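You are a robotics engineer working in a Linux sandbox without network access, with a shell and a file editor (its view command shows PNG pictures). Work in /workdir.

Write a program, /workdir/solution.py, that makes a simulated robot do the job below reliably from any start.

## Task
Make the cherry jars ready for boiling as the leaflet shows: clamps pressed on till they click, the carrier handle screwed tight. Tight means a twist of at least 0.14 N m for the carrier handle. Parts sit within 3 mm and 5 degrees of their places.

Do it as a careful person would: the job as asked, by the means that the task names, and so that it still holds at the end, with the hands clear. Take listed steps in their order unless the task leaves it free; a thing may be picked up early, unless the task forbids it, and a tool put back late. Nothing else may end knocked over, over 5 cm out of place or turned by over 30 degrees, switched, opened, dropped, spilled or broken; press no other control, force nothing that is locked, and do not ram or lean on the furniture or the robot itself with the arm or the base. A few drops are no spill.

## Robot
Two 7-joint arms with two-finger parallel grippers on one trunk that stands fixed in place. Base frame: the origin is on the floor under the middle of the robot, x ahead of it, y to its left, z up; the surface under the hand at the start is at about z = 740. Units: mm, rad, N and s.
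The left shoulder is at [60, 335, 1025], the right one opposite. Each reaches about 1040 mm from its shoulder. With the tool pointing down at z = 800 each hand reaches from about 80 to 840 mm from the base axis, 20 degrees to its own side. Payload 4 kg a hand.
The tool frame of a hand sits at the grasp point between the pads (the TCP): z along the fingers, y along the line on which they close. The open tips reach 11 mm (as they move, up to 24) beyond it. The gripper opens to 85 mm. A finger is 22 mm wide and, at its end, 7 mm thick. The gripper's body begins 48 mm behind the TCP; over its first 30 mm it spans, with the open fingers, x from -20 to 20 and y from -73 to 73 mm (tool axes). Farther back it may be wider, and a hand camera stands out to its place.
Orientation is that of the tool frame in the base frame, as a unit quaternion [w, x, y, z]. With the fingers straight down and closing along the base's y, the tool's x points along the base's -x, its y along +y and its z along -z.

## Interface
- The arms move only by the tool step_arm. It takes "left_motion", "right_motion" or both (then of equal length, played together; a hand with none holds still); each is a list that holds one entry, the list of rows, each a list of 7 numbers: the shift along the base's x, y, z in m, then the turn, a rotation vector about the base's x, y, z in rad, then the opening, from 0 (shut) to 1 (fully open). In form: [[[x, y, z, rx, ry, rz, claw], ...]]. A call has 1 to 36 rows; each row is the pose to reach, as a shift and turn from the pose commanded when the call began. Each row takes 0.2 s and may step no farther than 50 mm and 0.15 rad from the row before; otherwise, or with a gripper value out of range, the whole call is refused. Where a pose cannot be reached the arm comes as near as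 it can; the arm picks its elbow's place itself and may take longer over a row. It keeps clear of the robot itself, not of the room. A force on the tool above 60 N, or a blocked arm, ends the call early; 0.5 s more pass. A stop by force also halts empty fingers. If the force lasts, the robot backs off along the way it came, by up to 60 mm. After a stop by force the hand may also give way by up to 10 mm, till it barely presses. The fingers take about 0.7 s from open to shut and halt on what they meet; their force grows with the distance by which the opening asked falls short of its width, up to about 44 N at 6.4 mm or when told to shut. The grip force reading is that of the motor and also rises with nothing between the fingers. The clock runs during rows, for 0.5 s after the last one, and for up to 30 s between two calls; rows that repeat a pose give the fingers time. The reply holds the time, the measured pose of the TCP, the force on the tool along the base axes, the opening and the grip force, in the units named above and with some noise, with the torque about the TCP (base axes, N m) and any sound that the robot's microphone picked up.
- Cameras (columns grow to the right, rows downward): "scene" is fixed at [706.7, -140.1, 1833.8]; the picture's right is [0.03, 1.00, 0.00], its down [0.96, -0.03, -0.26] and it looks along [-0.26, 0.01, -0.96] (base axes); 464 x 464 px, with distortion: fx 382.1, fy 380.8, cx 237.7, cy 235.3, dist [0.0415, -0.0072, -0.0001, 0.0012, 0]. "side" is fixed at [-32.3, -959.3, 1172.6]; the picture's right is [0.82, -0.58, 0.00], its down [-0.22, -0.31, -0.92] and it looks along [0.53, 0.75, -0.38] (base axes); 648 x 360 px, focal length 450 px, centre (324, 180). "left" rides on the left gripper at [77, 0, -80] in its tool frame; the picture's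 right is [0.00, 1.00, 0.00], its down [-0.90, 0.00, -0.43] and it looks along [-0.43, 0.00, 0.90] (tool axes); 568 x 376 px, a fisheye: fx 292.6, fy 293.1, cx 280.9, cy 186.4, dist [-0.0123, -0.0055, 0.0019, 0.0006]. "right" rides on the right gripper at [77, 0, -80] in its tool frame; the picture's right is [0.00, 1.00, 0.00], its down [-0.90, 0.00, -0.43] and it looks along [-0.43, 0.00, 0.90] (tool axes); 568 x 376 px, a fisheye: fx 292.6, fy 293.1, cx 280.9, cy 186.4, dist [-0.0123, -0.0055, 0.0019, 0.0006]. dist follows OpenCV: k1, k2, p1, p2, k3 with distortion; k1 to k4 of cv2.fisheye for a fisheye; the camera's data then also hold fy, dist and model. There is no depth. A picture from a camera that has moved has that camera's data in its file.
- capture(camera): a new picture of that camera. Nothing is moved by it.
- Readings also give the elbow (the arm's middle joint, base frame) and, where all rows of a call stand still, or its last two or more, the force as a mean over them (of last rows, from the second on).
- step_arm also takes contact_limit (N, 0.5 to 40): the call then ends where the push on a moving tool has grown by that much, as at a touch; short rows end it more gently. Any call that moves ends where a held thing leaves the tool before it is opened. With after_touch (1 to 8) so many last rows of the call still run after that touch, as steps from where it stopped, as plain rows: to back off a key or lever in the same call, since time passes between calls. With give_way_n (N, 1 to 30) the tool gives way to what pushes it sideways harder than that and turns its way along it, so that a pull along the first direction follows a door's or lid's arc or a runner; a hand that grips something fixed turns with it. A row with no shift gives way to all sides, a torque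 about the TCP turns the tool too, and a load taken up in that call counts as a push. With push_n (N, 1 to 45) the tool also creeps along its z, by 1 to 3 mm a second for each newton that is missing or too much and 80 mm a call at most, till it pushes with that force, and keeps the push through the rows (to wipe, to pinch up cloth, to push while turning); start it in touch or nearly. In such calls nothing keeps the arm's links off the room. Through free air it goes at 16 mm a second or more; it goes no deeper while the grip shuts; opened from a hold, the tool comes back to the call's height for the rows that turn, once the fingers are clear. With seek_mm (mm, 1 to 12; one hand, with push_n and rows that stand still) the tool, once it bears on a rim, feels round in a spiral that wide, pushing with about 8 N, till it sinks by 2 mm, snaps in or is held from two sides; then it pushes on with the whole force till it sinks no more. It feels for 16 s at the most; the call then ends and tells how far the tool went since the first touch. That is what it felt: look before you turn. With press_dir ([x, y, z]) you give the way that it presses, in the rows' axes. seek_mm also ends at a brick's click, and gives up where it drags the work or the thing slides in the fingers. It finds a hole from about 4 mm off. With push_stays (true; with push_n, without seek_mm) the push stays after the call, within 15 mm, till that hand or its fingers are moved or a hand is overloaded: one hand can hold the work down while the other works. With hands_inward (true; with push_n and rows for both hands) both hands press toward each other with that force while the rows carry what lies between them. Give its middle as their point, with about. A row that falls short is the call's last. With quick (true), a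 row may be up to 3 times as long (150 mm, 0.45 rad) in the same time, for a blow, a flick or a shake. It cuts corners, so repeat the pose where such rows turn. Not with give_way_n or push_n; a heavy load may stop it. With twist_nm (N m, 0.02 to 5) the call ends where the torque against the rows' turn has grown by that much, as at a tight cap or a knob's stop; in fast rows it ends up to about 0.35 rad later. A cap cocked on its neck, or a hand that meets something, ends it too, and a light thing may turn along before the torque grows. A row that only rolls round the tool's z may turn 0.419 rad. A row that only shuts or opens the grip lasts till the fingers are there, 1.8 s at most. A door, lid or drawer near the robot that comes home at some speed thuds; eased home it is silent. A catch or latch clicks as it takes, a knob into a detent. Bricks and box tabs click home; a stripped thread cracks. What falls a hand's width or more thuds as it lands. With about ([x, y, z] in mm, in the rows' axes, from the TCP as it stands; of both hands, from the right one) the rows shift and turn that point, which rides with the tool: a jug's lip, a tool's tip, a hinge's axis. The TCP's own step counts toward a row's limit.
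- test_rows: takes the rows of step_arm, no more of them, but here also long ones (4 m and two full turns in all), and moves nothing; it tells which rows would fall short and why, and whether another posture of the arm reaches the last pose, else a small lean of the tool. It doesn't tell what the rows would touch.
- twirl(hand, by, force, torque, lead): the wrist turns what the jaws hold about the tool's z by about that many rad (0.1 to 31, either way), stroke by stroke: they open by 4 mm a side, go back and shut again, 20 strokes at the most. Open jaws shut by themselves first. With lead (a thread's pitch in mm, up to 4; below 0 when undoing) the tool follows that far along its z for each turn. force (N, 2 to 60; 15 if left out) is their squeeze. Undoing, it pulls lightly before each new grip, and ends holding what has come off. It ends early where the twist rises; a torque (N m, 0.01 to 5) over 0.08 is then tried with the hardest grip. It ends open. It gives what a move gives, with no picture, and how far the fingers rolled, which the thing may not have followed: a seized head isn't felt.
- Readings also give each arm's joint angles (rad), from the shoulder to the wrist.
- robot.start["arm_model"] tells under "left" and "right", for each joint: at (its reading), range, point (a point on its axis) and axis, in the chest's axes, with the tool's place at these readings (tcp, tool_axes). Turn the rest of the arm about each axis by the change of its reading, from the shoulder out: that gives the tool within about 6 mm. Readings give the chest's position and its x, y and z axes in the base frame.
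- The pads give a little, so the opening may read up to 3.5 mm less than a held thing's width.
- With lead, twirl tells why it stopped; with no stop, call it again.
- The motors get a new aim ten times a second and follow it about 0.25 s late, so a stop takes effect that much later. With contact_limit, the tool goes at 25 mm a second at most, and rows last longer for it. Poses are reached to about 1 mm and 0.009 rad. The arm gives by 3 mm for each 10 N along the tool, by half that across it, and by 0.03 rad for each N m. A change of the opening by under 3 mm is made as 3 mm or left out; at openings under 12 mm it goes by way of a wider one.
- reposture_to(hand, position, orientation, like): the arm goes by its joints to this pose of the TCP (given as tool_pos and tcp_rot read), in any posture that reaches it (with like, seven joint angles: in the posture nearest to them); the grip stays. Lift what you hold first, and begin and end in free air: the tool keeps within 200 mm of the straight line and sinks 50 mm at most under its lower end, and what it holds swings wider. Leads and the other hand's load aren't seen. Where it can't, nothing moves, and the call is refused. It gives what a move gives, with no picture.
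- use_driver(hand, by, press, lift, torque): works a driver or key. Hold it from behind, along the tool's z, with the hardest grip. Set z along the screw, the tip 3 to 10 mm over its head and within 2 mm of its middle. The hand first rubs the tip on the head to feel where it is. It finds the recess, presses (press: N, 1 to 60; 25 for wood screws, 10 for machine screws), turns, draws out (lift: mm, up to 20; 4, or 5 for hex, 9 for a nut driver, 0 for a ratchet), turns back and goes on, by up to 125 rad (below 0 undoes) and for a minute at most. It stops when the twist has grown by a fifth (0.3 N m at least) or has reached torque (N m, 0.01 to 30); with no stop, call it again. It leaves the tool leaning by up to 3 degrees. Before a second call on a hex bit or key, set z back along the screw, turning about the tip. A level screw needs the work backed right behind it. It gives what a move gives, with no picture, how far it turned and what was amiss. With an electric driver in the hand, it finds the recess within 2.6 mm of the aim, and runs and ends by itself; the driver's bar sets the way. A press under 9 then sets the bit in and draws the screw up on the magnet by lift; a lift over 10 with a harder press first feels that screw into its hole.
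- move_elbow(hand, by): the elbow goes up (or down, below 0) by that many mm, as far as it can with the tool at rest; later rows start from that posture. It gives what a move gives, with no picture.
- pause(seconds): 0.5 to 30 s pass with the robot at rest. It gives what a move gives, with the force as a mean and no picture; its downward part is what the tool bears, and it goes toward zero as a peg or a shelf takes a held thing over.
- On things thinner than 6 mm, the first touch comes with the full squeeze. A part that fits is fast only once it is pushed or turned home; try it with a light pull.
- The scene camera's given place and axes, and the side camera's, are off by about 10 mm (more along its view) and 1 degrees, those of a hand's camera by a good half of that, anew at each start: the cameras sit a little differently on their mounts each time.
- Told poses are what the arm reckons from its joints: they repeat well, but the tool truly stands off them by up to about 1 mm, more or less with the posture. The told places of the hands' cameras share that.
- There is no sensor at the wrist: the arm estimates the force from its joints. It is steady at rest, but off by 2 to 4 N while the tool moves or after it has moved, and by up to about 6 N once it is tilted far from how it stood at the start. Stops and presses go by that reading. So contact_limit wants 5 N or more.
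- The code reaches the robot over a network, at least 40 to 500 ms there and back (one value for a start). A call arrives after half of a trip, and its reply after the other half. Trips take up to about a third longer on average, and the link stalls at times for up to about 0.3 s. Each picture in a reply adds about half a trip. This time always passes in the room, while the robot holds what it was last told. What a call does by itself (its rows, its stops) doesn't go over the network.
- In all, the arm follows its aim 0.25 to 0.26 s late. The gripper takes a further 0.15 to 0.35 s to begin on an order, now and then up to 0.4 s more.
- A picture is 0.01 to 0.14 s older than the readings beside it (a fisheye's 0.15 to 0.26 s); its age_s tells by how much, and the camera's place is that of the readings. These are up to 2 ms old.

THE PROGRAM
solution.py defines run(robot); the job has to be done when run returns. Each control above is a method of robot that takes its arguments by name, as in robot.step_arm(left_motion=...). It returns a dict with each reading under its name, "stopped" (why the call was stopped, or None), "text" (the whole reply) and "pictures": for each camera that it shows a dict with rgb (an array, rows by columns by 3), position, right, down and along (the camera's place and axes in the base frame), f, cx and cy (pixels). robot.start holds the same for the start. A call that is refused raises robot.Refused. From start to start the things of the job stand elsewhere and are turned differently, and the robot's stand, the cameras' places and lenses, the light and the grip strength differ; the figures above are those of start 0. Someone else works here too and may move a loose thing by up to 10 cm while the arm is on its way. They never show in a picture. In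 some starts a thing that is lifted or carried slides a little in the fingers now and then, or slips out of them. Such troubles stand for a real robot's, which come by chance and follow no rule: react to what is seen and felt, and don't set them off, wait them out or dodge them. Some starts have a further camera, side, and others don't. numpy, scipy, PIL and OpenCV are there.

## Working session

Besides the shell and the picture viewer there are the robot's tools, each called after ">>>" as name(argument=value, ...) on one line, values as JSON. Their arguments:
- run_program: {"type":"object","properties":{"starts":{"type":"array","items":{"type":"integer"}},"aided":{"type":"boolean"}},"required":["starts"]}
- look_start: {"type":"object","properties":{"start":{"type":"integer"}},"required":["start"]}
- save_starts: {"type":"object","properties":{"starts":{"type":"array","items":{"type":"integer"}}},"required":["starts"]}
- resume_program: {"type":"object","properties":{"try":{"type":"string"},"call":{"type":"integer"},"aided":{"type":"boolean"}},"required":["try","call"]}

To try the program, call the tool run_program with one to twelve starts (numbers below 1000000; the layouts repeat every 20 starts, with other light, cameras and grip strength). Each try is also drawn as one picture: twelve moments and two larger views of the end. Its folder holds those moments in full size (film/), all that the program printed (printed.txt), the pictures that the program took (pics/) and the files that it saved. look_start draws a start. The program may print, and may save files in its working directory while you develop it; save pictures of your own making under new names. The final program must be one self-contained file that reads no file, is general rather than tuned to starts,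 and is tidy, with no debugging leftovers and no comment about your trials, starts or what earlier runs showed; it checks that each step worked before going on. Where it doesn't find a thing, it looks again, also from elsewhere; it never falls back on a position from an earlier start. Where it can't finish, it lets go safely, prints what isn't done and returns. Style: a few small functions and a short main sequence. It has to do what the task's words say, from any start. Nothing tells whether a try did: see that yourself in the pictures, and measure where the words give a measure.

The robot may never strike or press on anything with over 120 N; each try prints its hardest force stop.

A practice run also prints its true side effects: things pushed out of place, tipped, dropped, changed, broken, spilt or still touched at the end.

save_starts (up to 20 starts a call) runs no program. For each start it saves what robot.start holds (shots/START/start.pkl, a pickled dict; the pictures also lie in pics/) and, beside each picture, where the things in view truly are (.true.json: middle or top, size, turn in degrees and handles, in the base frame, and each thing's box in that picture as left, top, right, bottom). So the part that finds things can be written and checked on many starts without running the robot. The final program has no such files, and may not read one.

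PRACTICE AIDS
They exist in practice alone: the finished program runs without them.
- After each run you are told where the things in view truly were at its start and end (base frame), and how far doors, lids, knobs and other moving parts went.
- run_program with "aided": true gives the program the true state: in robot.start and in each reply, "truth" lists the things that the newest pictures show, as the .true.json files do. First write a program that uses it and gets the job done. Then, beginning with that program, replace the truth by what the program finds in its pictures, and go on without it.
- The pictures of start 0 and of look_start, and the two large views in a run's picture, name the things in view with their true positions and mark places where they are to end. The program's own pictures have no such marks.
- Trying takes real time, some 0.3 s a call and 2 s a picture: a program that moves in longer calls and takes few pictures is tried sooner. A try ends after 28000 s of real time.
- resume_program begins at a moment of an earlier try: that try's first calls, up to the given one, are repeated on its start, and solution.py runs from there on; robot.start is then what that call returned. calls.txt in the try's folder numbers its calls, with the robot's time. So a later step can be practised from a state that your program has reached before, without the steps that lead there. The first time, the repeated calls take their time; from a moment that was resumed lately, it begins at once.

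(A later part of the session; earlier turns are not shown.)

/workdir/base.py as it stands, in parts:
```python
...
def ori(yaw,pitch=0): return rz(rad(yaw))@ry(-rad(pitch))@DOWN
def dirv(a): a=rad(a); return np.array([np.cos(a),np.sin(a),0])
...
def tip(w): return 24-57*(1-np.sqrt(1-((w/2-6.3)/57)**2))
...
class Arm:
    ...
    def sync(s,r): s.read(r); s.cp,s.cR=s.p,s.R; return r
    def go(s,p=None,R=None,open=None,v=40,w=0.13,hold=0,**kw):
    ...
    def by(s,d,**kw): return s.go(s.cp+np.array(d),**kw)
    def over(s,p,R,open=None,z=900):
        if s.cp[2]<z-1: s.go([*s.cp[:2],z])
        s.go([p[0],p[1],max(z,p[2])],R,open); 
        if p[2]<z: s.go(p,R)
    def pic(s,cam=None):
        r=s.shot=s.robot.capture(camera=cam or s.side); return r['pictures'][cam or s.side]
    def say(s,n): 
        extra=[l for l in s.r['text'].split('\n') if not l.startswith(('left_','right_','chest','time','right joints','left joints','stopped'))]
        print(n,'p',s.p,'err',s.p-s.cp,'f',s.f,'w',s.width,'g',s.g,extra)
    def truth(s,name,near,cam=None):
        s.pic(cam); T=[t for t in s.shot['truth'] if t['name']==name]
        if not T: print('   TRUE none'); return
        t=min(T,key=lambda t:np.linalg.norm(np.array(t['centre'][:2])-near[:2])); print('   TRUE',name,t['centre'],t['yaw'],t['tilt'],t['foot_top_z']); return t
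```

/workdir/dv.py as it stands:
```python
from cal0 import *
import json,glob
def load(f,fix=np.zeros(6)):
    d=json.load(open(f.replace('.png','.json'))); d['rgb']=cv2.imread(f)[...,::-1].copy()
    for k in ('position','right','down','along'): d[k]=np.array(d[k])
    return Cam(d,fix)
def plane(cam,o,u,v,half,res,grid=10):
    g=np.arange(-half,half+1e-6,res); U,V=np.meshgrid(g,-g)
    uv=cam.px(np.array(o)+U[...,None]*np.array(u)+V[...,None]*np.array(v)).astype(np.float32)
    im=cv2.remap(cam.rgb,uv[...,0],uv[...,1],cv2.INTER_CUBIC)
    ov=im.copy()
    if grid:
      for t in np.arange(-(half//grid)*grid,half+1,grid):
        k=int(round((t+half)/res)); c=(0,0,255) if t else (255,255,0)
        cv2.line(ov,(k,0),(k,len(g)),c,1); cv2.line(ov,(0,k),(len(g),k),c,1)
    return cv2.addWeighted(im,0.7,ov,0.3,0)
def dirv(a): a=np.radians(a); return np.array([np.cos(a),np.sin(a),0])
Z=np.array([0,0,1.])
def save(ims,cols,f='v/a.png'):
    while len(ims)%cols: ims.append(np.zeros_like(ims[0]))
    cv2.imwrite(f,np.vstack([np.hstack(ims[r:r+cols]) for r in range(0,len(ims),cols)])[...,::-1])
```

```bash
cd /workdir; cat $(ls -d runs/* | tail -1)/printed.txt | head -20
```

```text
  STOP stopped in row 9 (right hand): the force on the tool changed by as much as  [0.02 0.01 4.1 ]
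rail p [ 274.1 -459.9  786.1] err [0. 0. 0.] f [ 0.9 -0.8  1.7] w 17.9 g 0.1 []
tab p [ 274.2 -459.9  786.4] err [0.1 0.  0.3] f [ 0.6 -1.2  2.2] w 10.1 g 7.3 []
  STOP stopped in row 3 (right hand): the held thing left the tool; the commanded  [-0.2  0.6 -4.3]
lift p [ 273.9 -459.3  811.8] err [0. 0. 0.] f [0.4 0.9 1.2] w 7.6 g 0.0 []
shaken p [ 273.5 -459.1  812.3] err [-0.4  0.2  0.5] f [1.4 0.2 0.8] w 7.6 g 0.0 []
   TRUE rubber ring [309.0, -450.0, 763.0] -77.0 0 [762.0, 764.0]
deep p [ 260.8 -463.5  778.1] err [0.25 0.03 0.1 ] f [1.8 2.6 2.9] w 0.0 g 35.9 []
   TRUE rubber ring [309.0, -450.0, 763.0] -77.0 0 [762.0, 764.0]
shaken p [ 260.4 -463.5  817.7] err [-0.15  0.03 -0.3 ] f [0.8 1.2 1.5] w 0.0 g 35.8 []
   TRUE rubber ring [309.0, -450.0, 763.0] -77.0 0 [762.0, 764.0]
down p [ 390.8 -155.   840. ] err [0.17 0.17 0.  ] f [2.  1.8 4.3] w 0.0 g 35.5 []
   TRUE rubber ring [309.0, -450.0, 763.0] -77.0 0 [762.0, 764.0]
   TRUE rubber ring [309.0, -450.0, 763.0] -77.0 0 [762.0, 764.0]
lid p [395.3  57.3 761.4] err [ 0.   -0.5   0.12] f [2.7 1.7 1.2] w 58.0 g 43.2 []
   TRUE glass lid [431.0, -144.0, 846.0] -76.0 0 [841.0, 852.0]
  STOP stopped in row 12 (right hand): the force on the tool changed by as much as [0.4 0.4 7.4]
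down p [ 431.6 -143.9  849.4] err [0. 0. 0.] f [-1.   1.5  3.5] w 58.0 g 43.8 []
   TRUE glass lid [432.0, -144.0, 833.0] -76.0 0 [828.0, 839.0]
clamp p [ 235.7 -127.4  765.5] err [-0.29  0.19  0.  ] f [-1.   1.4  1.6] w 22.1 g 43.9 []
```

```bash
cd /workdir; cat > main.py <<'E'
def run(robot):
    A=Arm(robot,'right'); off=np.array([0.3,0.8,0])
    rings=[np.array(r)+4.5*dirv(15)+off for r in ([310,-451,0],[333,-538,0],[356,-625,0])]
    def shake():
        for k in range(2): A.by([0,0,38]); A.by([0,0,-38])
    r=rings[0]; R=ori(195); t=-dirv(15)
    A.over(r+UP*782,R,0); A.go(r+UP*782+t*25,v=6); A.say('hook'); A.by(-t*4+UP*12); g=r+t*(14+42); A.go(g+UP*800,open=20); A.truth('rubber ring',r)
    A.go(g+UP*778); A.go(open=0,hold=1); A.say('deep'); A.by([0,0,40],v=15); shake(); A.truth('rubber ring',r); A.say('shaken')
    c=np.array([431.2,-144.3,0]); A.over(c+t*42+UP*(838+16),R,z=900); A.truth('rubber ring',c)
    A.go(c+t*42+UP*840,v=1,contact_limit=5); A.say('down'); A.truth('rubber ring',c)
    A.go(open=20,hold=1); A.by([0,0,40]); A.truth('rubber ring',c)
    # lid
    l=np.array([395.3,57.8,0]); R=ori(-30)
    A.over(l+UP*(742+tip(58)),R,75); A.go(open=0,hold=1); A.over(c+UP*862,R)
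    A.go(c+UP*842,v=1.5,contact_limit=6); A.say('down'); A.go(open=75,hold=1); A.by([0,0,50]); A.truth('glass lid',c)
    # clamp
    k=np.array([252.3,-135.2,0]); b=dirv(155); R=ori(-25)
    A.over(k+b*(5.5+12.5)+UP*(741.5+24),R,40); A.go(open=0,hold=1)
    s=np.array([580,-350,0]); b=dirv(90); R=ori(-90)
    A.over(s+b*12.5+UP*766,R); A.go(open=40,hold=1); A.by([0,0,40]); s=s-b*1
    R=ori(-90,45); T=s+b*6.5+UP*749.3
    A.go(T-R[:,2]*55,R); A.pic(); A.go(T-R[:,2]*24,v=10); A.say('in'); A.go(open=0,hold=1); A.say('clamp'); A.by([0,0,50]); A.truth('spring clamp',s)
    R=ori(-90,-45); T=s-b*2.3+UP*(740+24.3+6.5)
    A.go(T-R[:,2]*24+UP*40,R); A.by([0,0,-34]); A.by([0,0,-10],v=1.5,contact_limit=5); A.say('stand')
    A.go(open=40,hold=1); A.by(-R[:,2]*30,v=15); R=ori(-90); A.go(s+UP*830,R); t=A.truth('spring clamp',s); s=np.array([*t['centre'][:2],0])+off
    A.go(s+UP*(740+24.3+1+24),v=15); A.go(open=0,hold=1); A.say('top grip')
    R=ori(21.3-180+90); A.over(c+UP*895,R); A.truth('spring clamp',c)
    A.go(c+UP*855,v=2,contact_limit=6); A.say('touch'); A.truth('spring clamp',c)
    A.by([0,0,-16],v=1,contact_limit=35); A.say('push'); A.truth('spring clamp',c)
    A.by([0,0,2]);A.say('eased'); A.go(open=40,hold=1); A.by([0,0,50]); A.truth('spring clamp',c)
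    # handle
    kd=dirv(129); h=np.array([706,-334,0])+off+kd*52+UP*757.5; R=ori(-51,41)
    A.over(h-R[:,2]*(12+40),R,55); A.pic(); A.go(h-R[:,2]*12,v=15); A.say('in'); A.go(open=0,hold=1); A.say('handle'); A.by([0,0,170]); A.truth('carrier handle',h)
    hole=np.array([603.3,-463.7,0]); R=ori(-51,-44.6)
    A.go(hole+UP*(790+116)-R[:,2]*12,R); A.truth('carrier handle',hole); A.pic('scene')
    A.by([0,0,-55],v=3,contact_limit=6); A.say('in block'); A.truth('carrier handle',hole)
E
cat base.py main.py > solution.py
```

```text
(no output)
```

>>> resume_program(try="008_start0", call=26, aided=true)

```text
start 0: the program ran to its end; ended at 180 s after 82 calls; force stops 0; side effects: pre handle is still touched; picture: runs/011_start0/film.png
truly, at the start (base frame, mm): jar carrier middle [454.0, -205.0, 754.0], turned 21.0 degrees; cherry jar middle [532.0, 22.0, 781.0], turned 64.0 degrees; rubber ring middle [310.0, -451.0, 763.0], turned -75.0 degrees; glass lid middle [590.0, 245.0, 745.0], turned -19.0 degrees; cherry jar middle [654.0, -105.0, 781.0], turned 173.0 degrees; rubber ring middle [333.0, -538.0, 763.0], turned -75.0 degrees; glass lid middle [631.0, 8.0, 745.0], turned -151.0 degrees; cherry jar middle [664.0, 116.0, 781.0], turned -96.0 degrees; rubber ring middle [356.0, -625.0, 763.0], turned -75.0 degrees; glass lid middle [395.0, 57.0, 745.0], turned -76.0 degrees; thermometer middle [569.0, -533.0, 798.0], turned -116.0 degrees; spring clamp middle [252.0, -136.0, 747.0], turned -115.0 degrees; spring clamp middle [319.0, 108.0, 747.0], turned -79.0 degrees; spring clamp middle [430.0, 187.0, 747.0], turned -78.0 degrees; carrier handle middle [706.0, -334.0, 754.0], turned 28.0 degrees; leaflet middle [840.0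, -9.0, 873.0], turned -99.0 degrees
truly, at the end (base frame, mm): jar carrier middle [454.0, -205.0, 754.0], turned 21.0 degrees; cherry jar middle [415.0, -254.0, 791.0], turned 64.0 degrees; rubber ring middle [425.0, -146.0, 827.0], turned -75.0 degrees; glass lid middle [590.0, 245.0, 745.0], turned -19.0 degrees; cherry jar middle [430.0, -145.0, 791.0], turned 172.0 degrees; rubber ring middle [333.0, -538.0, 763.0], turned -75.0 degrees; glass lid middle [631.0, 8.0, 745.0], turned -151.0 degrees; cherry jar middle [664.0, 116.0, 781.0], turned -96.0 degrees; rubber ring middle [356.0, -625.0, 763.0], turned -75.0 degrees; glass lid middle [430.0, -144.0, 834.0], turned -76.0 degrees; thermometer middle [569.0, -533.0, 798.0], turned -116.0 degrees; spring clamp middle [433.0, -144.0, 840.0], turned -159.0 degrees; spring clamp middle [319.0, 108.0, 747.0], turned -79.0 degrees; spring clamp middle [430.0, 187.0, 747.0], turned -78.0 degrees; carrier handle middle [618.0, -450.0, 840.0], turned -36.0 degrees; holder block middle [586.0, -497.0, 757.0], turned -116.0 degrees
] w 9.5 g 44.0 []
   TRUE rubber ring [428.0, -146.0, 839.0] -75.0 0 [838.0, 841.0]
  STOP stopped in row 8 (right hand): the force on the tool changed by as much as  [ 0.07 -0.13  8.3 ]
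down p [ 390.7 -155.3  848.3] err [0. 0. 0.] f [0.6 1.  0.9] w 9.5 g 43.8 []
   TRUE rubber ring [428.0, -146.0, 834.0] -75.0 0 [832.0, 835.0]
   TRUE rubber ring [427.0, -146.0, 827.0] -75.0 0 [826.0, 828.0]
  STOP stopped in row 11 (right hand): the force on the tool changed by as much as [-0.1  0.4  7.5]
down p [ 431.1 -143.9  849.5] err [0. 0. 0.] f [1.3 1.1 5. ] w 58.0 g 43.6 []
   TRUE glass lid [432.0, -144.0, 834.0] -76.0 0 [828.0, 839.0]
in p [ 579.6 -328.3  765.9] err [-0.4  -0.77 -0.37] f [-0.2  3.4  3.5] w 40.0 g 0.1 []
clamp p [ 579.8 -327.9  766.4] err [-0.2  -0.37  0.13] f [-0.3  3.4  3.9] w 22.1 g 43.9 []
   TRUE spring clamp [580.0, -357.0, 797.0] 180.0 90 [790.0, 804.0]
  STOP stopped in row 7 (right hand): the force on the tool changed by as much as  [0.4  0.27 3.73]
stand p [ 580.4 -370.   787.5] err [0. 0. 0.] f [-0.1  0.9  2.1] w 22.1 g 43.8 []
   TRUE spring clamp [580.0, -351.0, 758.0] 180.0 0 [740.0, 777.0]
top grip p [ 580.1 -350.3  788.9] err [-0.2 -0.1 -0.4] f [0.1 1.4 1.9] w 22.1 g 43.9 []
   TRUE spring clamp [432.0, -145.0, 864.0] -159.0 0 [846.0, 883.0]
  STOP stopped in row 12 (right hand): the force on the tool changed by as much as [-0.3 -0.4 22.2]
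touch p [ 430.9 -144.7  877.2] err [0. 0. 0.] f [1.8 3.5 4.1] w 22.1 g 43.3 []
   TRUE spring clamp [432.0, -146.0, 847.0] -159.0 0 [828.0, 865.0]
  STOP None [ 0.7  0.7 12.9]
push p [ 431.6 -144.   874.1] err [0. 0. 0.] f [-1.1  1.  31.1] w 22.1 g 43.5 []
   TRUE spring clamp [432.0, -145.0, 844.0] -159.0 3 [824.0, 864.0]
eased p [ 431.1 -144.   874.1] err [-0.5  0.  -2. ] f [-1.   1.3 28. ] w 22.1 g 43.5 []
  STOP None [ -0.7  -0.7 -12.8]
   TRUE spring clamp [433.0, -144.0, 840.0] -159.0 11 [814.0, 865.0]
in p [ 668.6 -286.4  766.1] err [-0.02  0.27 -0.46] f [1.9 4.3 2.8] w 54.9 g 0.1 []
handle p [ 668.5 -286.5  766.1] err [-0.12  0.17 -0.46] f [1.5 4.2 2.8] w 32.8 g 43.8 []
   TRUE carrier handle [707.0, -334.0, 923.0] 25.0 86 [898.0, 949.0]
  STOP None [ 8.1  21.75  4.26]
   TRUE carrier handle [618.0, -451.0, 855.0] -36.0 7 [789.0, 921.0]
  STOP stopped in row 7 (right hand): the force on the tool changed by as much as  [ 0.1 -0.2 39.2]
in block p [ 616.8 -448.7  903. ] err [0. 0. 0.] f [-1.1  0.9  4.5] w 32.8 g 44.1 []
   TRUE carrier handle [618.0, -450.0, 840.0] -36.0 7 [774.0, 906.0]
```

```bash
cd /workdir; cat $(ls -d runs/* | tail -1)/printed.txt | head -14; tail -1 $(ls -d runs/* | tail -1)/calls.txt
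```

```text
hook p [ 290.2 -455.1  781.7] err [-0.3   0.41 -0.3 ] f [1.7 1.1 1.2] w 0.0 g 31.6 []
   TRUE rubber ring [297.0, -454.0, 763.0] -74.0 0 [762.0, 764.0]
deep p [ 260.1 -463.4  778.1] err [-0.45  0.13  0.1 ] f [-0.5  2.4  2.7] w 10.1 g 43.4 []
   TRUE rubber ring [297.0, -454.0, 803.0] -75.0 0 [802.0, 805.0]
shaken p [ 260.4 -462.9  817.8] err [-0.15  0.63 -0.2 ] f [0.3 1.6 2. ] w 9.5 g 44.0 []
   TRUE rubber ring [428.0, -146.0, 839.0] -75.0 0 [838.0, 841.0]
  STOP stopped in row 8 (right hand): the force on the tool changed by as much as  [ 0.07 -0.13  8.3 ]
down p [ 390.7 -155.3  848.3] err [0. 0. 0.] f [0.6 1.  0.9] w 9.5 g 43.8 []
   TRUE rubber ring [428.0, -146.0, 834.0] -75.0 0 [832.0, 835.0]
   TRUE rubber ring [427.0, -146.0, 827.0] -75.0 0 [826.0, 828.0]
  STOP stopped in row 11 (right hand): the force on the tool changed by as much as [-0.1  0.4  7.5]
down p [ 431.1 -143.9  849.5] err [0. 0. 0.] f [1.3 1.1 5. ] w 58.0 g 43.6 []
   TRUE glass lid [432.0, -144.0, 834.0] -76.0 0 [828.0, 839.0]
in p [ 579.6 -328.3  765.9] err [-0.4  -0.77 -0.37] f [-0.2  3.4  3.5] w 40.0 g 0.1 []
108 179.7 s capture
```

```bash
cd /workdir; sed -n '76,90p' runs/011_start0/calls.txt | tr '\n' ';'; cat > main.py <<'E'
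def run(robot):
    A=Arm(robot,'right'); off=np.array([0.3,0.8,0]); A.open=0; A.say('start')
    c=np.array([431.2,-144.3,0])
    R=ori(195); A.over(c+UP*895,R); A.truth('spring clamp',c)
    A.go(c+UP*855,v=2,contact_limit=6); A.say('touch'); A.truth('spring clamp',c)
    A.go(push_n=20,hold=12); A.say('push'); A.truth('spring clamp',c)
    A.go(push_n=32,hold=12); A.say('push'); A.truth('spring clamp',c)
    A.go(open=40,hold=1); A.by([0,0,50]); A.truth('spring clamp',c)
    # handle
    kd=dirv(129); h=np.array([706,-334,0])+off+kd*52+UP*757.5; R=ori(-51,41)
    A.over(h-R[:,2]*(12+40),R,55); A.go(h-R[:,2]*12,v=15); A.go(open=0,hold=1); A.say('handle'); A.by([0,0,170])
    hole=np.array([603.3,-463.7,0]); R=ori(-210,-44.6)
    A.go(hole+UP*(790+116)-R[:,2]*12,R); A.truth('carrier handle',hole)
    A.by([0,0,-55],v=3,contact_limit=6); A.say('in block'); A.truth('carrier handle',hole)
    A.go(open=55,hold=1); A.by(-R[:,2]*45,v=15); R=ori(-210); A.go(hole+UP*920,R); t=A.truth('carrier handle',hole); top=t['foot_top_z'][1]
    A.go(hole+UP*(top+2),v=15); A.go(open=0,hold=1); A.say('knob'); A.by([0,0,130])
    C=np.array([454.3,-203.9,0]); A.go(C+UP*1000,ori(-120)); A.go(C+UP*(775+130)); A.truth('carrier handle',C)
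    A.by([0,0,-25],v=1.5,contact_limit=6); A.say('stud'); A.truth('carrier handle',C)
    for k in range(3):
        A.sync(robot.twirl(hand='right',by=12,force=25,torque=0.2,lead=1.5)); A.open=A.width; A.say('twirl'); print(A.r['stopped'],A.r['right_ft_torque']); t=A.truth('carrier handle',C)
        if A.r['stopped']: break
    A.by([0,0,60],open=50)
    th=np.array([569.5,-531.5,0]); A.over(th+UP*(845),ori(-120),40,z=950); A.go(open=0,hold=1); A.say('thermo'); A.by([0,0,160]); A.truth('thermometer',th)
    top=t['foot_top_z'][1]; A.go(C+UP*1005); A.go(C+UP*(top+108)); A.truth('thermometer',C); A.by([0,0,-70],v=3,contact_limit=6); A.say('in'); A.go(open=40,hold=1); A.by([0,0,50]); A.truth('thermometer',C)
E
cat base.py main.py > solution.py
```

```text
76 127.9 s step_arm;77 129.1 s step_arm;78 131.5 s step_arm;79 133.2 s step_arm;80 134.5 s step_arm;81 136.9 s step_arm;82 137.3 s capture;83 139.0 s step_arm;84 140.9 s step_arm;85 142.5 s step_arm;86 144.8 s step_arm;87 146.0 s step_arm;88 146.4 s capture;89 149.8 s step_arm;90 150.3 s capture;
```

>>> resume_program(try="011_start0", call=84, aided=true)

```text
start 0: the program ran to its end; ended at 266 s after 50 calls; force stops 0; side effects: none; picture: runs/012_start0/film.png
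truly, at the start (base frame, mm): jar carrier middle [454.0, -205.0, 754.0], turned 21.0 degrees; cherry jar middle [532.0, 22.0, 781.0], turned 64.0 degrees; rubber ring middle [310.0, -451.0, 763.0], turned -75.0 degrees; glass lid middle [590.0, 245.0, 745.0], turned -19.0 degrees; cherry jar middle [654.0, -105.0, 781.0], turned 173.0 degrees; rubber ring middle [333.0, -538.0, 763.0], turned -75.0 degrees; glass lid middle [631.0, 8.0, 745.0], turned -151.0 degrees; cherry jar middle [664.0, 116.0, 781.0], turned -96.0 degrees; rubber ring middle [356.0, -625.0, 763.0], turned -75.0 degrees; glass lid middle [395.0, 57.0, 745.0], turned -76.0 degrees; thermometer middle [569.0, -533.0, 798.0], turned -116.0 degrees; spring clamp middle [252.0, -136.0, 747.0], turned -115.0 degrees; spring clamp middle [319.0, 108.0, 747.0], turned -79.0 degrees; spring clamp middle [430.0, 187.0, 747.0], turned -78.0 degrees; carrier handle middle [706.0, -334.0, 754.0], turned 28.0 degrees; leaflet middle [840.0, -9.0, 873.0], turned -99.0 degrees
truly, at the end (base frame, mm): jar carrier middle [454.0, -205.0, 754.0], turned 21.0 degrees; cherry jar middle [415.0, -254.0, 791.0], turned 64.0 degrees; rubber ring middle [426.0, -146.0, 827.0], turned -75.0 degrees; glass lid middle [590.0, 245.0, 745.0], turned -19.0 degrees; cherry jar middle [430.0, -144.0, 791.0], turned 173.0 degrees; rubber ring middle [333.0, -538.0, 763.0], turned -75.0 degrees; glass lid middle [631.0, 8.0, 745.0], turned -151.0 degrees; cherry jar middle [664.0, 116.0, 781.0], turned -96.0 degrees; rubber ring middle [356.0, -625.0, 763.0], turned -75.0 degrees; glass lid middle [431.0, -144.0, 834.0], turned -76.0 degrees; thermometer middle [461.0, -284.0, 759.0], turned -177.0 degrees; spring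 clamp middle [604.0, -340.0, 758.0], turned 99.0 degrees; spring clamp middle [319.0, 108.0, 747.0], turned -79.0 degrees; spring clamp middle [430.0, 187.0, 747.0], turned -78.0 degrees; carrier handle middle [520.0, -162.0, 766.0], turned -107.0 degrees; holder block middle [586.0, -497.0, 757.0], turned -116.0 degrees
start p [ 580.2 -340.9  789.4] err [0. 0. 0.] f [-0.5  1.7  2.7] w 0.0 g 35.6 []
   TRUE spring clamp [604.0, -340.0, 758.0] 99.0 180 [740.0, 777.0]
  STOP stopped in row 19 (right hand): the force on the tool changed by as much as [ 0.4 -0.1  8.1]
touch p [ 431.6 -144.4  863.1] err [0. 0. 0.] f [1.7 0.9 2.8] w 0.0 g 33.6 []
   TRUE spring clamp [604.0, -340.0, 758.0] 99.0 180 [740.0, 777.0]
  STOP None [ 0.   0.  -0.1]
push p [ 431.6 -144.4  863. ] err [0. 0. 0.] f [-0.7 -0.2 20.2] w 0.0 g 33.9 []
   TRUE spring clamp [604.0, -340.0, 758.0] 99.0 180 [740.0, 777.0]
  STOP None [ 0.1  0.  -0.1]
push p [ 431.7 -144.4  862.9] err [0. 0. 0.] f [-3.4 -2.  32.7] w 0.0 g 33.7 []
   TRUE spring clamp [604.0, -340.0, 758.0] 99.0 180 [740.0, 777.0]
  STOP None [ -0.2  -0.3 -13.7]
   TRUE spring clamp [604.0, -340.0, 758.0] 99.0 180 [740.0, 777.0]
handle p [ 667.8 -286.8  766. ] err [-0.82 -0.13 -0.56] f [-1.6  3.6  3.3] w 32.8 g 44.0 []
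   TRUE carrier handle [601.0, -465.0, 852.0] 167.0 1 [788.0, 916.0]
  STOP stopped in row 17 (right hand): the force on the tool changed by as much as [-1.1  -0.31 11.16]
in block p [ 594.9 -459.8  870.7] err [0. 0. 0.] f [1.  2.4 2.9] w 32.8 g 43.7 []
   TRUE carrier handle [601.0, -465.0, 809.0] 167.0 1 [745.0, 874.0]
   TRUE carrier handle [601.0, -465.0, 809.0] 167.0 0 [745.0, 873.0]
knob p [ 604.2 -462.7  874.5] err [ 0.9  1.  -0.5] f [0.6 1.2 2.7] w 33.3 g 43.5 []
   TRUE carrier handle [456.0, -206.0, 840.0] -104.0 1 [775.0, 904.0]
  STOP stopped in row 9 (right hand): the force on the tool changed by as much as  [ 1.3  0.6 15.4]
stud p [ 455.6 -203.3  895.4] err [0. 0. 0.] f [0.4 0.8 1.4] w 33.3 g 43.7 []
   TRUE carrier handle [456.0, -207.0, 830.0] -104.0 1 [766.0, 895.0]
twirl p [ 455.2 -202.2  892.2] err [0. 0. 0.] f [-1.3  0.5  2.1] w 0.0 g 34.5 ['fingers rolled: 4.538', 'strokes: 2']
the grip shut on nothing [-0.13, -0.32, -0.11]
   TRUE carrier handle [520.0, -162.0, 766.0] -107.0 100 [732.0, 801.0]
thermo p [ 569.4 -531.3  845.1] err [-0.1  0.2  0.1] f [-0.6  2.1  1.2] w 17.9 g 44.0 []
   TRUE thermometer [569.0, -533.0, 959.0] -116.0 0 [906.0, 1012.0]
   TRUE thermometer [454.0, -206.0, 861.0] -116.0 0 [808.0, 914.0]
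  STOP stopped in row 17 (right hand): the force on the tool changed by as much as [ 0.2  -0.8  21.37]
in p [ 454.5 -204.7  866.2] err [0. 0. 0.] f [-1.3  1.   2.6] w 17.9 g 43.4 []
   TRUE thermometer [461.0, -284.0, 759.0] -177.0 91 [748.0, 770.0]
```

```bash
cd /workdir; cat $(ls -d runs/* | tail -1)/printed.txt | head -16; tail -1 $(ls -d runs/* | tail -1)/calls.txt
```

```text
start p [ 580.2 -340.9  789.4] err [0. 0. 0.] f [-0.5  1.7  2.7] w 0.0 g 35.6 []
   TRUE spring clamp [604.0, -340.0, 758.0] 99.0 180 [740.0, 777.0]
  STOP stopped in row 19 (right hand): the force on the tool changed by as much as [ 0.4 -0.1  8.1]
touch p [ 431.6 -144.4  863.1] err [0. 0. 0.] f [1.7 0.9 2.8] w 0.0 g 33.6 []
   TRUE spring clamp [604.0, -340.0, 758.0] 99.0 180 [740.0, 777.0]
  STOP None [ 0.   0.  -0.1]
push p [ 431.6 -144.4  863. ] err [0. 0. 0.] f [-0.7 -0.2 20.2] w 0.0 g 33.9 []
   TRUE spring clamp [604.0, -340.0, 758.0] 99.0 180 [740.0, 777.0]
  STOP None [ 0.1  0.  -0.1]
push p [ 431.7 -144.4  862.9] err [0. 0. 0.] f [-3.4 -2.  32.7] w 0.0 g 33.7 []
   TRUE spring clamp [604.0, -340.0, 758.0] 99.0 180 [740.0, 777.0]
  STOP None [ -0.2  -0.3 -13.7]
   TRUE spring clamp [604.0, -340.0, 758.0] 99.0 180 [740.0, 777.0]
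handle p [ 667.8 -286.8  766. ] err [-0.82 -0.13 -0.56] f [-1.6  3.6  3.3] w 32.8 g 44.0 []
   TRUE carrier handle [601.0, -465.0, 852.0] 167.0 1 [788.0, 916.0]
  STOP stopped in row 17 (right hand): the force on the tool changed by as much as [-1.1  -0.31 11.16]
134 265.6 s capture
```

```bash
cd /workdir; cat > main.py <<'E'
off=np.array([0.3,0.8,0])
def xy(t): return np.array([*t['centre'][:2],0.])
def clamp_exp(robot,A):
    c=np.array([431.1,-144.3,0]); j=np.array([654,-104,0]); R=ori(-45)
    A.over(j+UP*815,R,85,z=880); A.go(open=0,hold=1); A.by([0,0,110]); A.go(c+UP*925); A.go(c+UP*835); A.go(c+UP*820,v=4,contact_limit=8); A.go(open=75,hold=1)
    r=np.array([310,-451,0])+4.5*dirv(15)+off; R=ori(195); t=-dirv(15)
    A.over(r+UP*782,R,0,z=880); A.go(r+UP*782+t*25,v=6); A.by(-t*4+UP*12); g=r+t*(14+42); A.go(g+UP*800,open=20)
    A.go(g+UP*778); A.go(open=0,hold=1); A.over(c+t*42+UP*(838+16),R,z=880)
    A.go(c+t*42+UP*840,v=1,contact_limit=5); A.say('down'); A.go(open=20,hold=1); A.by([0,0,40]); A.truth('rubber ring',c)
    l=np.array([395.3,57.8,0]); R=ori(-30)
    A.over(l+UP*(742+tip(58)),R,75,z=880); A.go(open=0,hold=1); A.over(c+UP*862,R,z=880)
    A.go(c+UP*842,v=1.5,contact_limit=6); A.say('down'); A.go(open=75,hold=1); A.by([0,0,40])
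    k=np.array([252.3,-135.2,0]); b=dirv(155); R=ori(-25)
    A.over(k+b*(5.5+12.5)+UP*(741.5+24),R,40,z=880); A.go(open=0,hold=1)
    s=np.array([580,-350,0]); b=dirv(90); R=ori(-90)
    A.over(s+b*12.5+UP*766,R); A.go(open=40,hold=1); A.by([0,0,40]); s=s-b*1
    R=ori(-90,45); T=s+b*6.5+UP*749.3
    A.go(T-R[:,2]*55,R); A.go(T-R[:,2]*24,v=10); A.go(open=0,hold=1); A.by([0,0,50])
    R=ori(-90,-45); T=s-b*2.3+UP*(740+24.3+6.5)
    A.go(T-R[:,2]*24+UP*40,R); A.by([0,0,-34]); A.by([0,0,-10],v=1.5,contact_limit=5); A.say('stand')
    A.go(open=40,hold=1); A.by(-R[:,2]*30,v=15); R=ori(-90); A.go(s+UP*830,R); s=xy(A.truth('spring clamp',s))+off
    A.go(s+UP*(740+24.3+1+24),v=15); A.go(open=0,hold=1); A.say('top grip')
    R=ori(195); A.over(c+UP*895,R); A.truth('spring clamp',c)
    A.go(c+UP*855,v=2,contact_limit=6); A.say('touch'); A.truth('spring clamp',c)
    for f in (12,20,30):
        A.go(push_n=f,hold=10); A.say('push'); A.truth('spring clamp',c)
    A.go(open=40,hold=1); A.by([0,0,50]); A.truth('spring clamp',c)
def handle_exp(robot,A):
    kd=dirv(129); h=np.array([706,-334,0])+off+kd*52+UP*757.5; R=ori(-51,41)
    A.over(h-R[:,2]*(12+40),R,55); A.go(h-R[:,2]*12,v=15); A.go(open=0,hold=1); A.say('handle'); A.by([0,0,170])
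    hole=np.array([601.6,-464.7,0]); R=ori(-210,-44.6)
    A.go(hole+UP*(790+116)-R[:,2]*12,R); t=A.truth('carrier handle',hole); A.by(hole-off-xy(t))
    A.by([0,0,-55],v=3,contact_limit=6); A.say('in block')
    A.go(open=55,hold=1); A.by(-R[:,2]*45,v=15); R=ori(-210); A.go(hole+UP*920,R); t=A.truth('carrier handle',hole); top=t['foot_top_z'][1]
    A.go(xy(t)+off+UP*(top+2),v=15); A.go(open=0,hold=1); A.say('knob'); A.by([0,0,60])
    C=np.array([454.3,-203.9,0]); A.go(C+UP*935,ori(-120)); A.go(C+UP*(775+130)); t=A.truth('carrier handle',C); A.by([454,-205,0]-xy(t)); A.truth('carrier handle',C)
    A.by([0,0,-25],v=1.5,contact_limit=6); A.say('stud'); A.truth('carrier handle',C)
    A.go(push_n=10,seek_mm=3,hold=2); A.say('seek'); A.truth('carrier handle',C)
    for k in range(4):
        A.sync(robot.twirl(hand='right',by=12,force=25,torque=0.2,lead=1.5)); A.open=A.width; A.say('twirl'); print(A.r['stopped'],A.r['right_ft_torque']); t=A.truth('carrier handle',C)
        if A.r['stopped']: break
    A.by([0,0,60],open=50)
    th=np.array([569.5,-531.5,0]); A.over(th+UP*(845),ori(-120),40,z=950); A.go(open=0,hold=1); A.say('thermo'); A.by([0,0,160])
    top=t['foot_top_z'][1]; A.go(C+UP*1005); A.go(C+UP*(top+108)); A.truth('thermometer',C); A.by([0,0,-70],v=3,contact_limit=6); A.say('in'); A.go(open=40,hold=1); A.by([0,0,50]); A.truth('thermometer',C)
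def run(robot):
    L,A=Arm(robot,'left'),Arm(robot,'right')
    if abs(robot.start['pictures']['scene']['position'][0]-706.7)<0.2: L.go([330,300,1000],ori(25)); clamp_exp(robot,A)
    else: handle_exp(robot,A)
E
cat base.py main.py > solution.py
```

```text
(no output)
```

>>> run_program(starts=[0,20], aided=true)

```text
start 0: the program ran to its end; ended at 131 s after 69 calls; force stops 0; side effects: none; picture: runs/013_start0/film.png
truly, at the start (base frame, mm): jar carrier middle [454.0, -205.0, 754.0], turned 21.0 degrees; cherry jar middle [532.0, 22.0, 781.0], turned 64.0 degrees; rubber ring middle [310.0, -451.0, 763.0], turned -75.0 degrees; glass lid middle [590.0, 245.0, 745.0], turned -19.0 degrees; cherry jar middle [654.0, -105.0, 781.0], turned 173.0 degrees; rubber ring middle [333.0, -538.0, 763.0], turned -75.0 degrees; glass lid middle [631.0, 8.0, 745.0], turned -151.0 degrees; cherry jar middle [664.0, 116.0, 781.0], turned -96.0 degrees; rubber ring middle [356.0, -625.0, 763.0], turned -75.0 degrees; glass lid middle [395.0, 57.0, 745.0], turned -76.0 degrees; thermometer middle [569.0, -533.0, 798.0], turned -116.0 degrees; spring clamp middle [252.0, -136.0, 747.0], turned -115.0 degrees; spring clamp middle [319.0, 108.0, 747.0], turned -79.0 degrees; spring clamp middle [430.0, 187.0, 747.0], turned -78.0 degrees; carrier handle middle [706.0, -334.0, 754.0], turned 28.0 degrees; leaflet middle [840.0, -9.0, 873.0], turned -99.0 degrees
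truly, at the end (base frame, mm): jar carrier middle [454.0, -205.0, 754.0], turned 21.0 degrees; cherry jar middle [532.0, 22.0, 781.0], turned 64.0 degrees; rubber ring middle [427.0, -147.0, 827.0], turned -74.0 degrees; glass lid middle [590.0, 245.0, 745.0], turned -19.0 degrees; cherry jar middle [431.0, -145.0, 791.0], turned 174.0 degrees; rubber ring middle [333.0, -538.0, 763.0], turned -75.0 degrees; glass lid middle [631.0, 8.0, 745.0], turned -151.0 degrees; cherry jar middle [664.0, 116.0, 781.0], turned -96.0 degrees; rubber ring middle [356.0, -625.0, 763.0], turned -75.0 degrees; glass lid middle [432.0, -145.0, 834.0], turned -76.0 degrees; thermometer middle [569.0, -533.0, 798.0], turned -116.0 degrees; spring clamp middle [431.0, -145.0, 835.0], turned 105.0 degrees; spring clamp middle [319.0, 108.0, 747.0], turned -79.0 degrees; spring clamp middle [430.0, 187.0, 747.0], turned -78.0 degrees; carrier handle middle [706.0, -334.0, 754.0], turned 28.0 degrees; holder block middle [586.0, -497.0, 757.0], turned -116.0 degrees
  STOP stopped in row 4 (right hand): the force on the tool changed by as much as  [-0.3 -0.3  6.4]
  STOP stopped in row 10 (right hand): the force on the tool changed by as much as [0.07 0.27 8.3 ]
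down p [ 390.6 -154.9  848.3] err [0. 0. 0.] f [0.9 1.8 3.4] w 9.5 g 44.3 []
   TRUE rubber ring [427.0, -146.0, 831.0] -75.0 7 [826.0, 837.0]
  STOP stopped in row 8 (right hand): the force on the tool changed by as much as  [-0.2 -0.5 12.9]
down p [ 430.9 -144.8  854.9] err [0. 0. 0.] f [ 1.6  1.8 -1.2] w 58.0 g 43.2 []
  STOP stopped in row 7 (right hand): the force on the tool changed by as much as  [0.6  0.87 4.43]
stand p [ 580.6 -369.4  788.2] err [0. 0. 0.] f [-0.4  1.6  4.3] w 22.1 g 43.6 []
   TRUE spring clamp [581.0, -351.0, 758.0] 180.0 0 [740.0, 777.0]
top grip p [ 581.3 -351.   789.2] err [ 0.  -0.8 -0.1] f [1.6 0.6 2. ] w 22.1 g 43.9 []
   TRUE spring clamp [432.0, -145.0, 864.0] 105.0 0 [845.0, 883.0]
  STOP stopped in row 17 (right hand): the force on the tool changed by as much as [-0.1 -0.5 11.7]
touch p [ 431.  -144.8  866.7] err [0. 0. 0.] f [-2.2  1.7  2.1] w 22.1 g 43.8 []
   TRUE spring clamp [432.0, -145.0, 837.0] 105.0 0 [818.0, 855.0]
  STOP None [ 0.4  0.3 -0.2]
push p [ 431.4 -144.5  866.5] err [0. 0. 0.] f [-4.3  0.6 12. ] w 22.1 g 43.6 []
   TRUE spring clamp [432.0, -145.0, 836.0] 105.0 0 [818.0, 855.0]
  STOP None [ 0.   0.1 -0.2]
push p [ 431.4 -144.4  866.3] err [0. 0. 0.] f [-5.  -0.5 20. ] w 22.1 g 43.6 []
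   TRUE spring clamp [432.0, -145.0, 836.0] 105.0 0 [818.0, 855.0]
  STOP None [-0.4 -0.3 -0.8]
push p [ 431.  -144.7  865.5] err [0. 0. 0.] f [-9.1 -2.4 30.9] w 22.1 g 43.5 ['heard: snap']
   TRUE spring clamp [432.0, -145.0, 835.0] 105.0 0 [817.0, 854.0]
  STOP None [ -0.2   0.2 -13.4]
   TRUE spring clamp [431.0, -145.0, 835.0] 105.0 0 [817.0, 854.0]

start 20: the program ran to its end; ended at 206 s after 45 calls; force stops 0; side effects: none; picture: runs/013_start20/film.png
truly, at the start (base frame, mm): jar carrier middle [454.0, -205.0, 754.0], turned 21.0 degrees; cherry jar middle [532.0, 22.0, 781.0], turned 64.0 degrees; rubber ring middle [310.0, -451.0, 763.0], turned -75.0 degrees; glass lid middle [590.0, 245.0, 745.0], turned -19.0 degrees; cherry jar middle [654.0, -105.0, 781.0], turned 173.0 degrees; rubber ring middle [333.0, -538.0, 763.0], turned -75.0 degrees; glass lid middle [631.0, 8.0, 745.0], turned -151.0 degrees; cherry jar middle [664.0, 116.0, 781.0], turned -96.0 degrees; rubber ring middle [356.0, -625.0, 763.0], turned -75.0 degrees; glass lid middle [395.0, 57.0, 745.0], turned -76.0 degrees; thermometer middle [569.0, -533.0, 798.0], turned -116.0 degrees; spring clamp middle [252.0, -136.0, 747.0], turned -115.0 degrees; spring clamp middle [319.0, 108.0, 747.0], turned -79.0 degrees; spring clamp middle [430.0, 187.0, 747.0], turned -78.0 degrees; carrier handle middle [706.0, -334.0, 754.0], turned 28.0 degrees; leaflet middle [840.0, -9.0, 873.0], turned -99.0 degrees
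truly, at the end (base frame, mm): jar carrier middle [456.0, -205.0, 754.0], turned 15.0 degrees; cherry jar middle [532.0, 22.0, 781.0], turned 64.0 degrees; rubber ring middle [310.0, -451.0, 763.0], turned -75.0 degrees; glass lid middle [590.0, 245.0, 745.0], turned -19.0 degrees; cherry jar middle [654.0, -105.0, 781.0], turned 173.0 degrees; rubber ring middle [333.0, -538.0, 763.0], turned -75.0 degrees; glass lid middle [631.0, 8.0, 745.0], turned -151.0 degrees; cherry jar middle [664.0, 116.0, 781.0], turned -96.0 degrees; rubber ring middle [356.0, -625.0, 763.0], turned -75.0 degrees; glass lid middle [395.0, 57.0, 745.0], turned -76.0 degrees; thermometer middle [455.0, -205.0, 883.0], turned -116.0 degrees; spring clamp middle [252.0, -136.0, 747.0], turned -115.0 degrees; spring clamp middle [319.0, 108.0, 747.0], turned -79.0 degrees; spring clamp middle [430.0, 187.0, 747.0], turned -78.0 degrees; carrier handle middle [456.0, -205.0, 818.0], turned -105.0 degrees; holder block middle [586.0, -497.0, 757.0], turned -116.0 degrees
handle p [ 668.3 -287.4  766.3] err [-0.32 -0.73 -0.26] f [-1.5  0.   2.9] w 32.8 g 37.6 []
   TRUE carrier handle [602.0, -466.0, 854.0] 166.0 1 [790.0, 918.0]
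  STOP stopped in row 18 (right hand): the force on the tool changed by as much as [-0.   -0.41  9.66]
in block p [ 593.6 -460.4  869.2] err [0. 0. 0.] f [-2.1  2.2  3.8] w 32.8 g 37.9 []
   TRUE carrier handle [601.0, -466.0, 809.0] 166.0 0 [745.0, 873.0]
knob p [ 601.  -465.1  875.4] err [-0.3  0.1  0.4] f [-0.5  1.8  0.5] w 32.8 g 38.0 []
   TRUE carrier handle [455.0, -205.0, 839.0] -104.0 1 [775.0, 903.0]
   TRUE carrier handle [454.0, -205.0, 838.0] -104.0 1 [774.0, 903.0]
  STOP stopped in row 14 (right hand): the force on the tool changed by as much as [ 0.2 -0.4  9.5]
stud p [ 453.5 -204.3  889.5] err [0. 0. 0.] f [-0.9  0.4  1.2] w 32.8 g 37.6 []
   TRUE carrier handle [453.0, -205.0, 823.0] -104.0 0 [759.0, 887.0]
  STOP None [ 2.8  2.6 -1. ]
seek p [ 456.3 -201.7  888.5] err [0. 0. 0.] f [-4.9  2.7  6.3] w 32.8 g 37.4 ['the right tool went since the first touch: [3.0, 2.4, -1.2]']
   TRUE carrier handle [456.0, -203.0, 823.0] -106.0 0 [759.0, 887.0]
twirl p [ 457.5 -204.5  886.4] err [0. 0. 0.] f [-0.7  1.8 -0.3] w 50.4 g 0.0 ['fingers rolled: 12.008', 'strokes: 5']
None [-0.2, -0.19, 0.03]
   TRUE carrier handle [458.0, -204.0, 821.0] -73.0 0 [757.0, 885.0]
twirl p [ 456.7 -204.3  885.9] err [0. 0. 0.] f [-1.   1.1 -0.7] w 50.4 g 0.0 ['fingers rolled: 12.008', 'strokes: 6']
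None [-0.12, -0.08, -0.06]
   TRUE carrier handle [457.0, -205.0, 818.0] -40.0 0 [754.0, 882.0]
twirl p [ 455.7 -204.3  885.9] err [0. 0. 0.] f [-0.1  1.4 -1.2] w 50.4 g 0.0 ['fingers rolled: 0.716', 'strokes: 2']
the twist at the wrist rose to the torque asked for [-0.09, -0.04, -0.12]
   TRUE carrier handle [456.0, -205.0, 818.0] -105.0 0 [754.0, 882.0]
thermo p [ 569.2 -531.7  845.2] err [-0.3 -0.2  0.2] f [-0.9  0.8  0.3] w 18.0 g 37.8 []
   TRUE thermometer [454.0, -205.0, 943.0] -116.0 0 [890.0, 996.0]
  STOP stopped in row 22 (right hand): the force on the tool changed by as much as [0.9  0.2  4.37]
in p [ 455.2 -203.7  930.2] err [0. 0. 0.] f [0.5 0.2 1.6] w 18.0 g 37.4 []
   TRUE thermometer [455.0, -205.0, 883.0] -116.0 0 [830.0, 936.0]
```

```bash
cd /workdir; ls -ld --time-style=full-iso runs/01[34]*/{solution.py,film.png}
```

```text
-rw-r--r-- 1 agent agent 1314384 1970-01-01 00:00:00.000000000 +0000 runs/013_start0/film.png
-rw-r--r-- 1 agent agent    7473 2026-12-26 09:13:43.852266172 +0000 runs/013_start0/solution.py
-rw-r--r-- 1 agent agent 1392746 1970-01-01 00:00:00.000000000 +0000 runs/013_start20/film.png
-rw-r--r-- 1 agent agent    7473 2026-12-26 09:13:43.604064333 +0000 runs/013_start20/solution.py
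```

```bash
cd /workdir; python3 -c "
from dv import *
fx=np.load('fix006.npy')
Rf=sorted(glob.glob('runs/011_start0/pics/*right.png')); print(Rf[:8])
R=[load(f,fx) for f in Rf]
ims=[]
for k,c,z in ((1,[301,-452],764),(2,[301,-452],803.8),(3,[431,-144.5],840),(4,[431,-144.5],834.3),(5,[431,-144.5],828)):
  im=plane(R[k],[*c,z],dirv(-75),dirv(15),45,0.2,0); m=((im[...,0].astype(int)-im[...,1])>85)&(im[...,0]>150)&(im[...,1]>50)
  cs,h=cv2.findContours(m.astype(np.uint8),cv2.RETR_CCOMP,cv2.CHAIN_APPROX_NONE)
  for cc in sorted(cs,key=len)[-2:]:
    e=cv2.fitEllipse(cc); print(k,np.round(np.array(e[0])*0.2-45,1),np.round(np.array(e[1])*0.2,1),round(e[2]), np.array(cv2.boundingRect(cc)[2:])*0.2)
  ims.append(plane(R[k],[*c,z],dirv(-75),dirv(15),45,0.2))
save(ims[1:],4)
"
```

```text
['runs/011_start0/pics/034_right.png', 'runs/011_start0/pics/043_right.png', 'runs/011_start0/pics/052_right.png', 'runs/011_start0/pics/057_right.png', 'runs/011_start0/pics/060_right.png', 'runs/011_start0/pics/064_right.png', 'runs/011_start0/pics/078_right.png', 'runs/011_start0/pics/091_right.png']
1 [-0.2 -2.5] [45.7 46.2] 98 [46.2 46. ]
1 [-0.2 -0.5] [56.6 63.1] 179 [58.  67.2]
2 [-0.4 -3. ] [45.2 45.9] 89 [46.2 45.2]
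2 [-0.4 -1.6] [57.4 60.5] 2 [58.4 64.6]
3 [-0.2 -3.2] [45.3 46.1] 91 [46.4 45.6]
3 [-0.4 -1.7] [57.1 61.1] 1 [58.4 65.6]
4 [-0.2 -2.9] [45.2 46.1] 94 [46.4 45.6]
4 [-0.4 -1.5] [57.  60.3] 1 [58.  64.2]
5 [-0.3 -1.1] [46.3 46.5] 4 [46.4 46.6]
5 [-0.4  0.5] [56.3 63.3] 1 [57.8 67.6]
```

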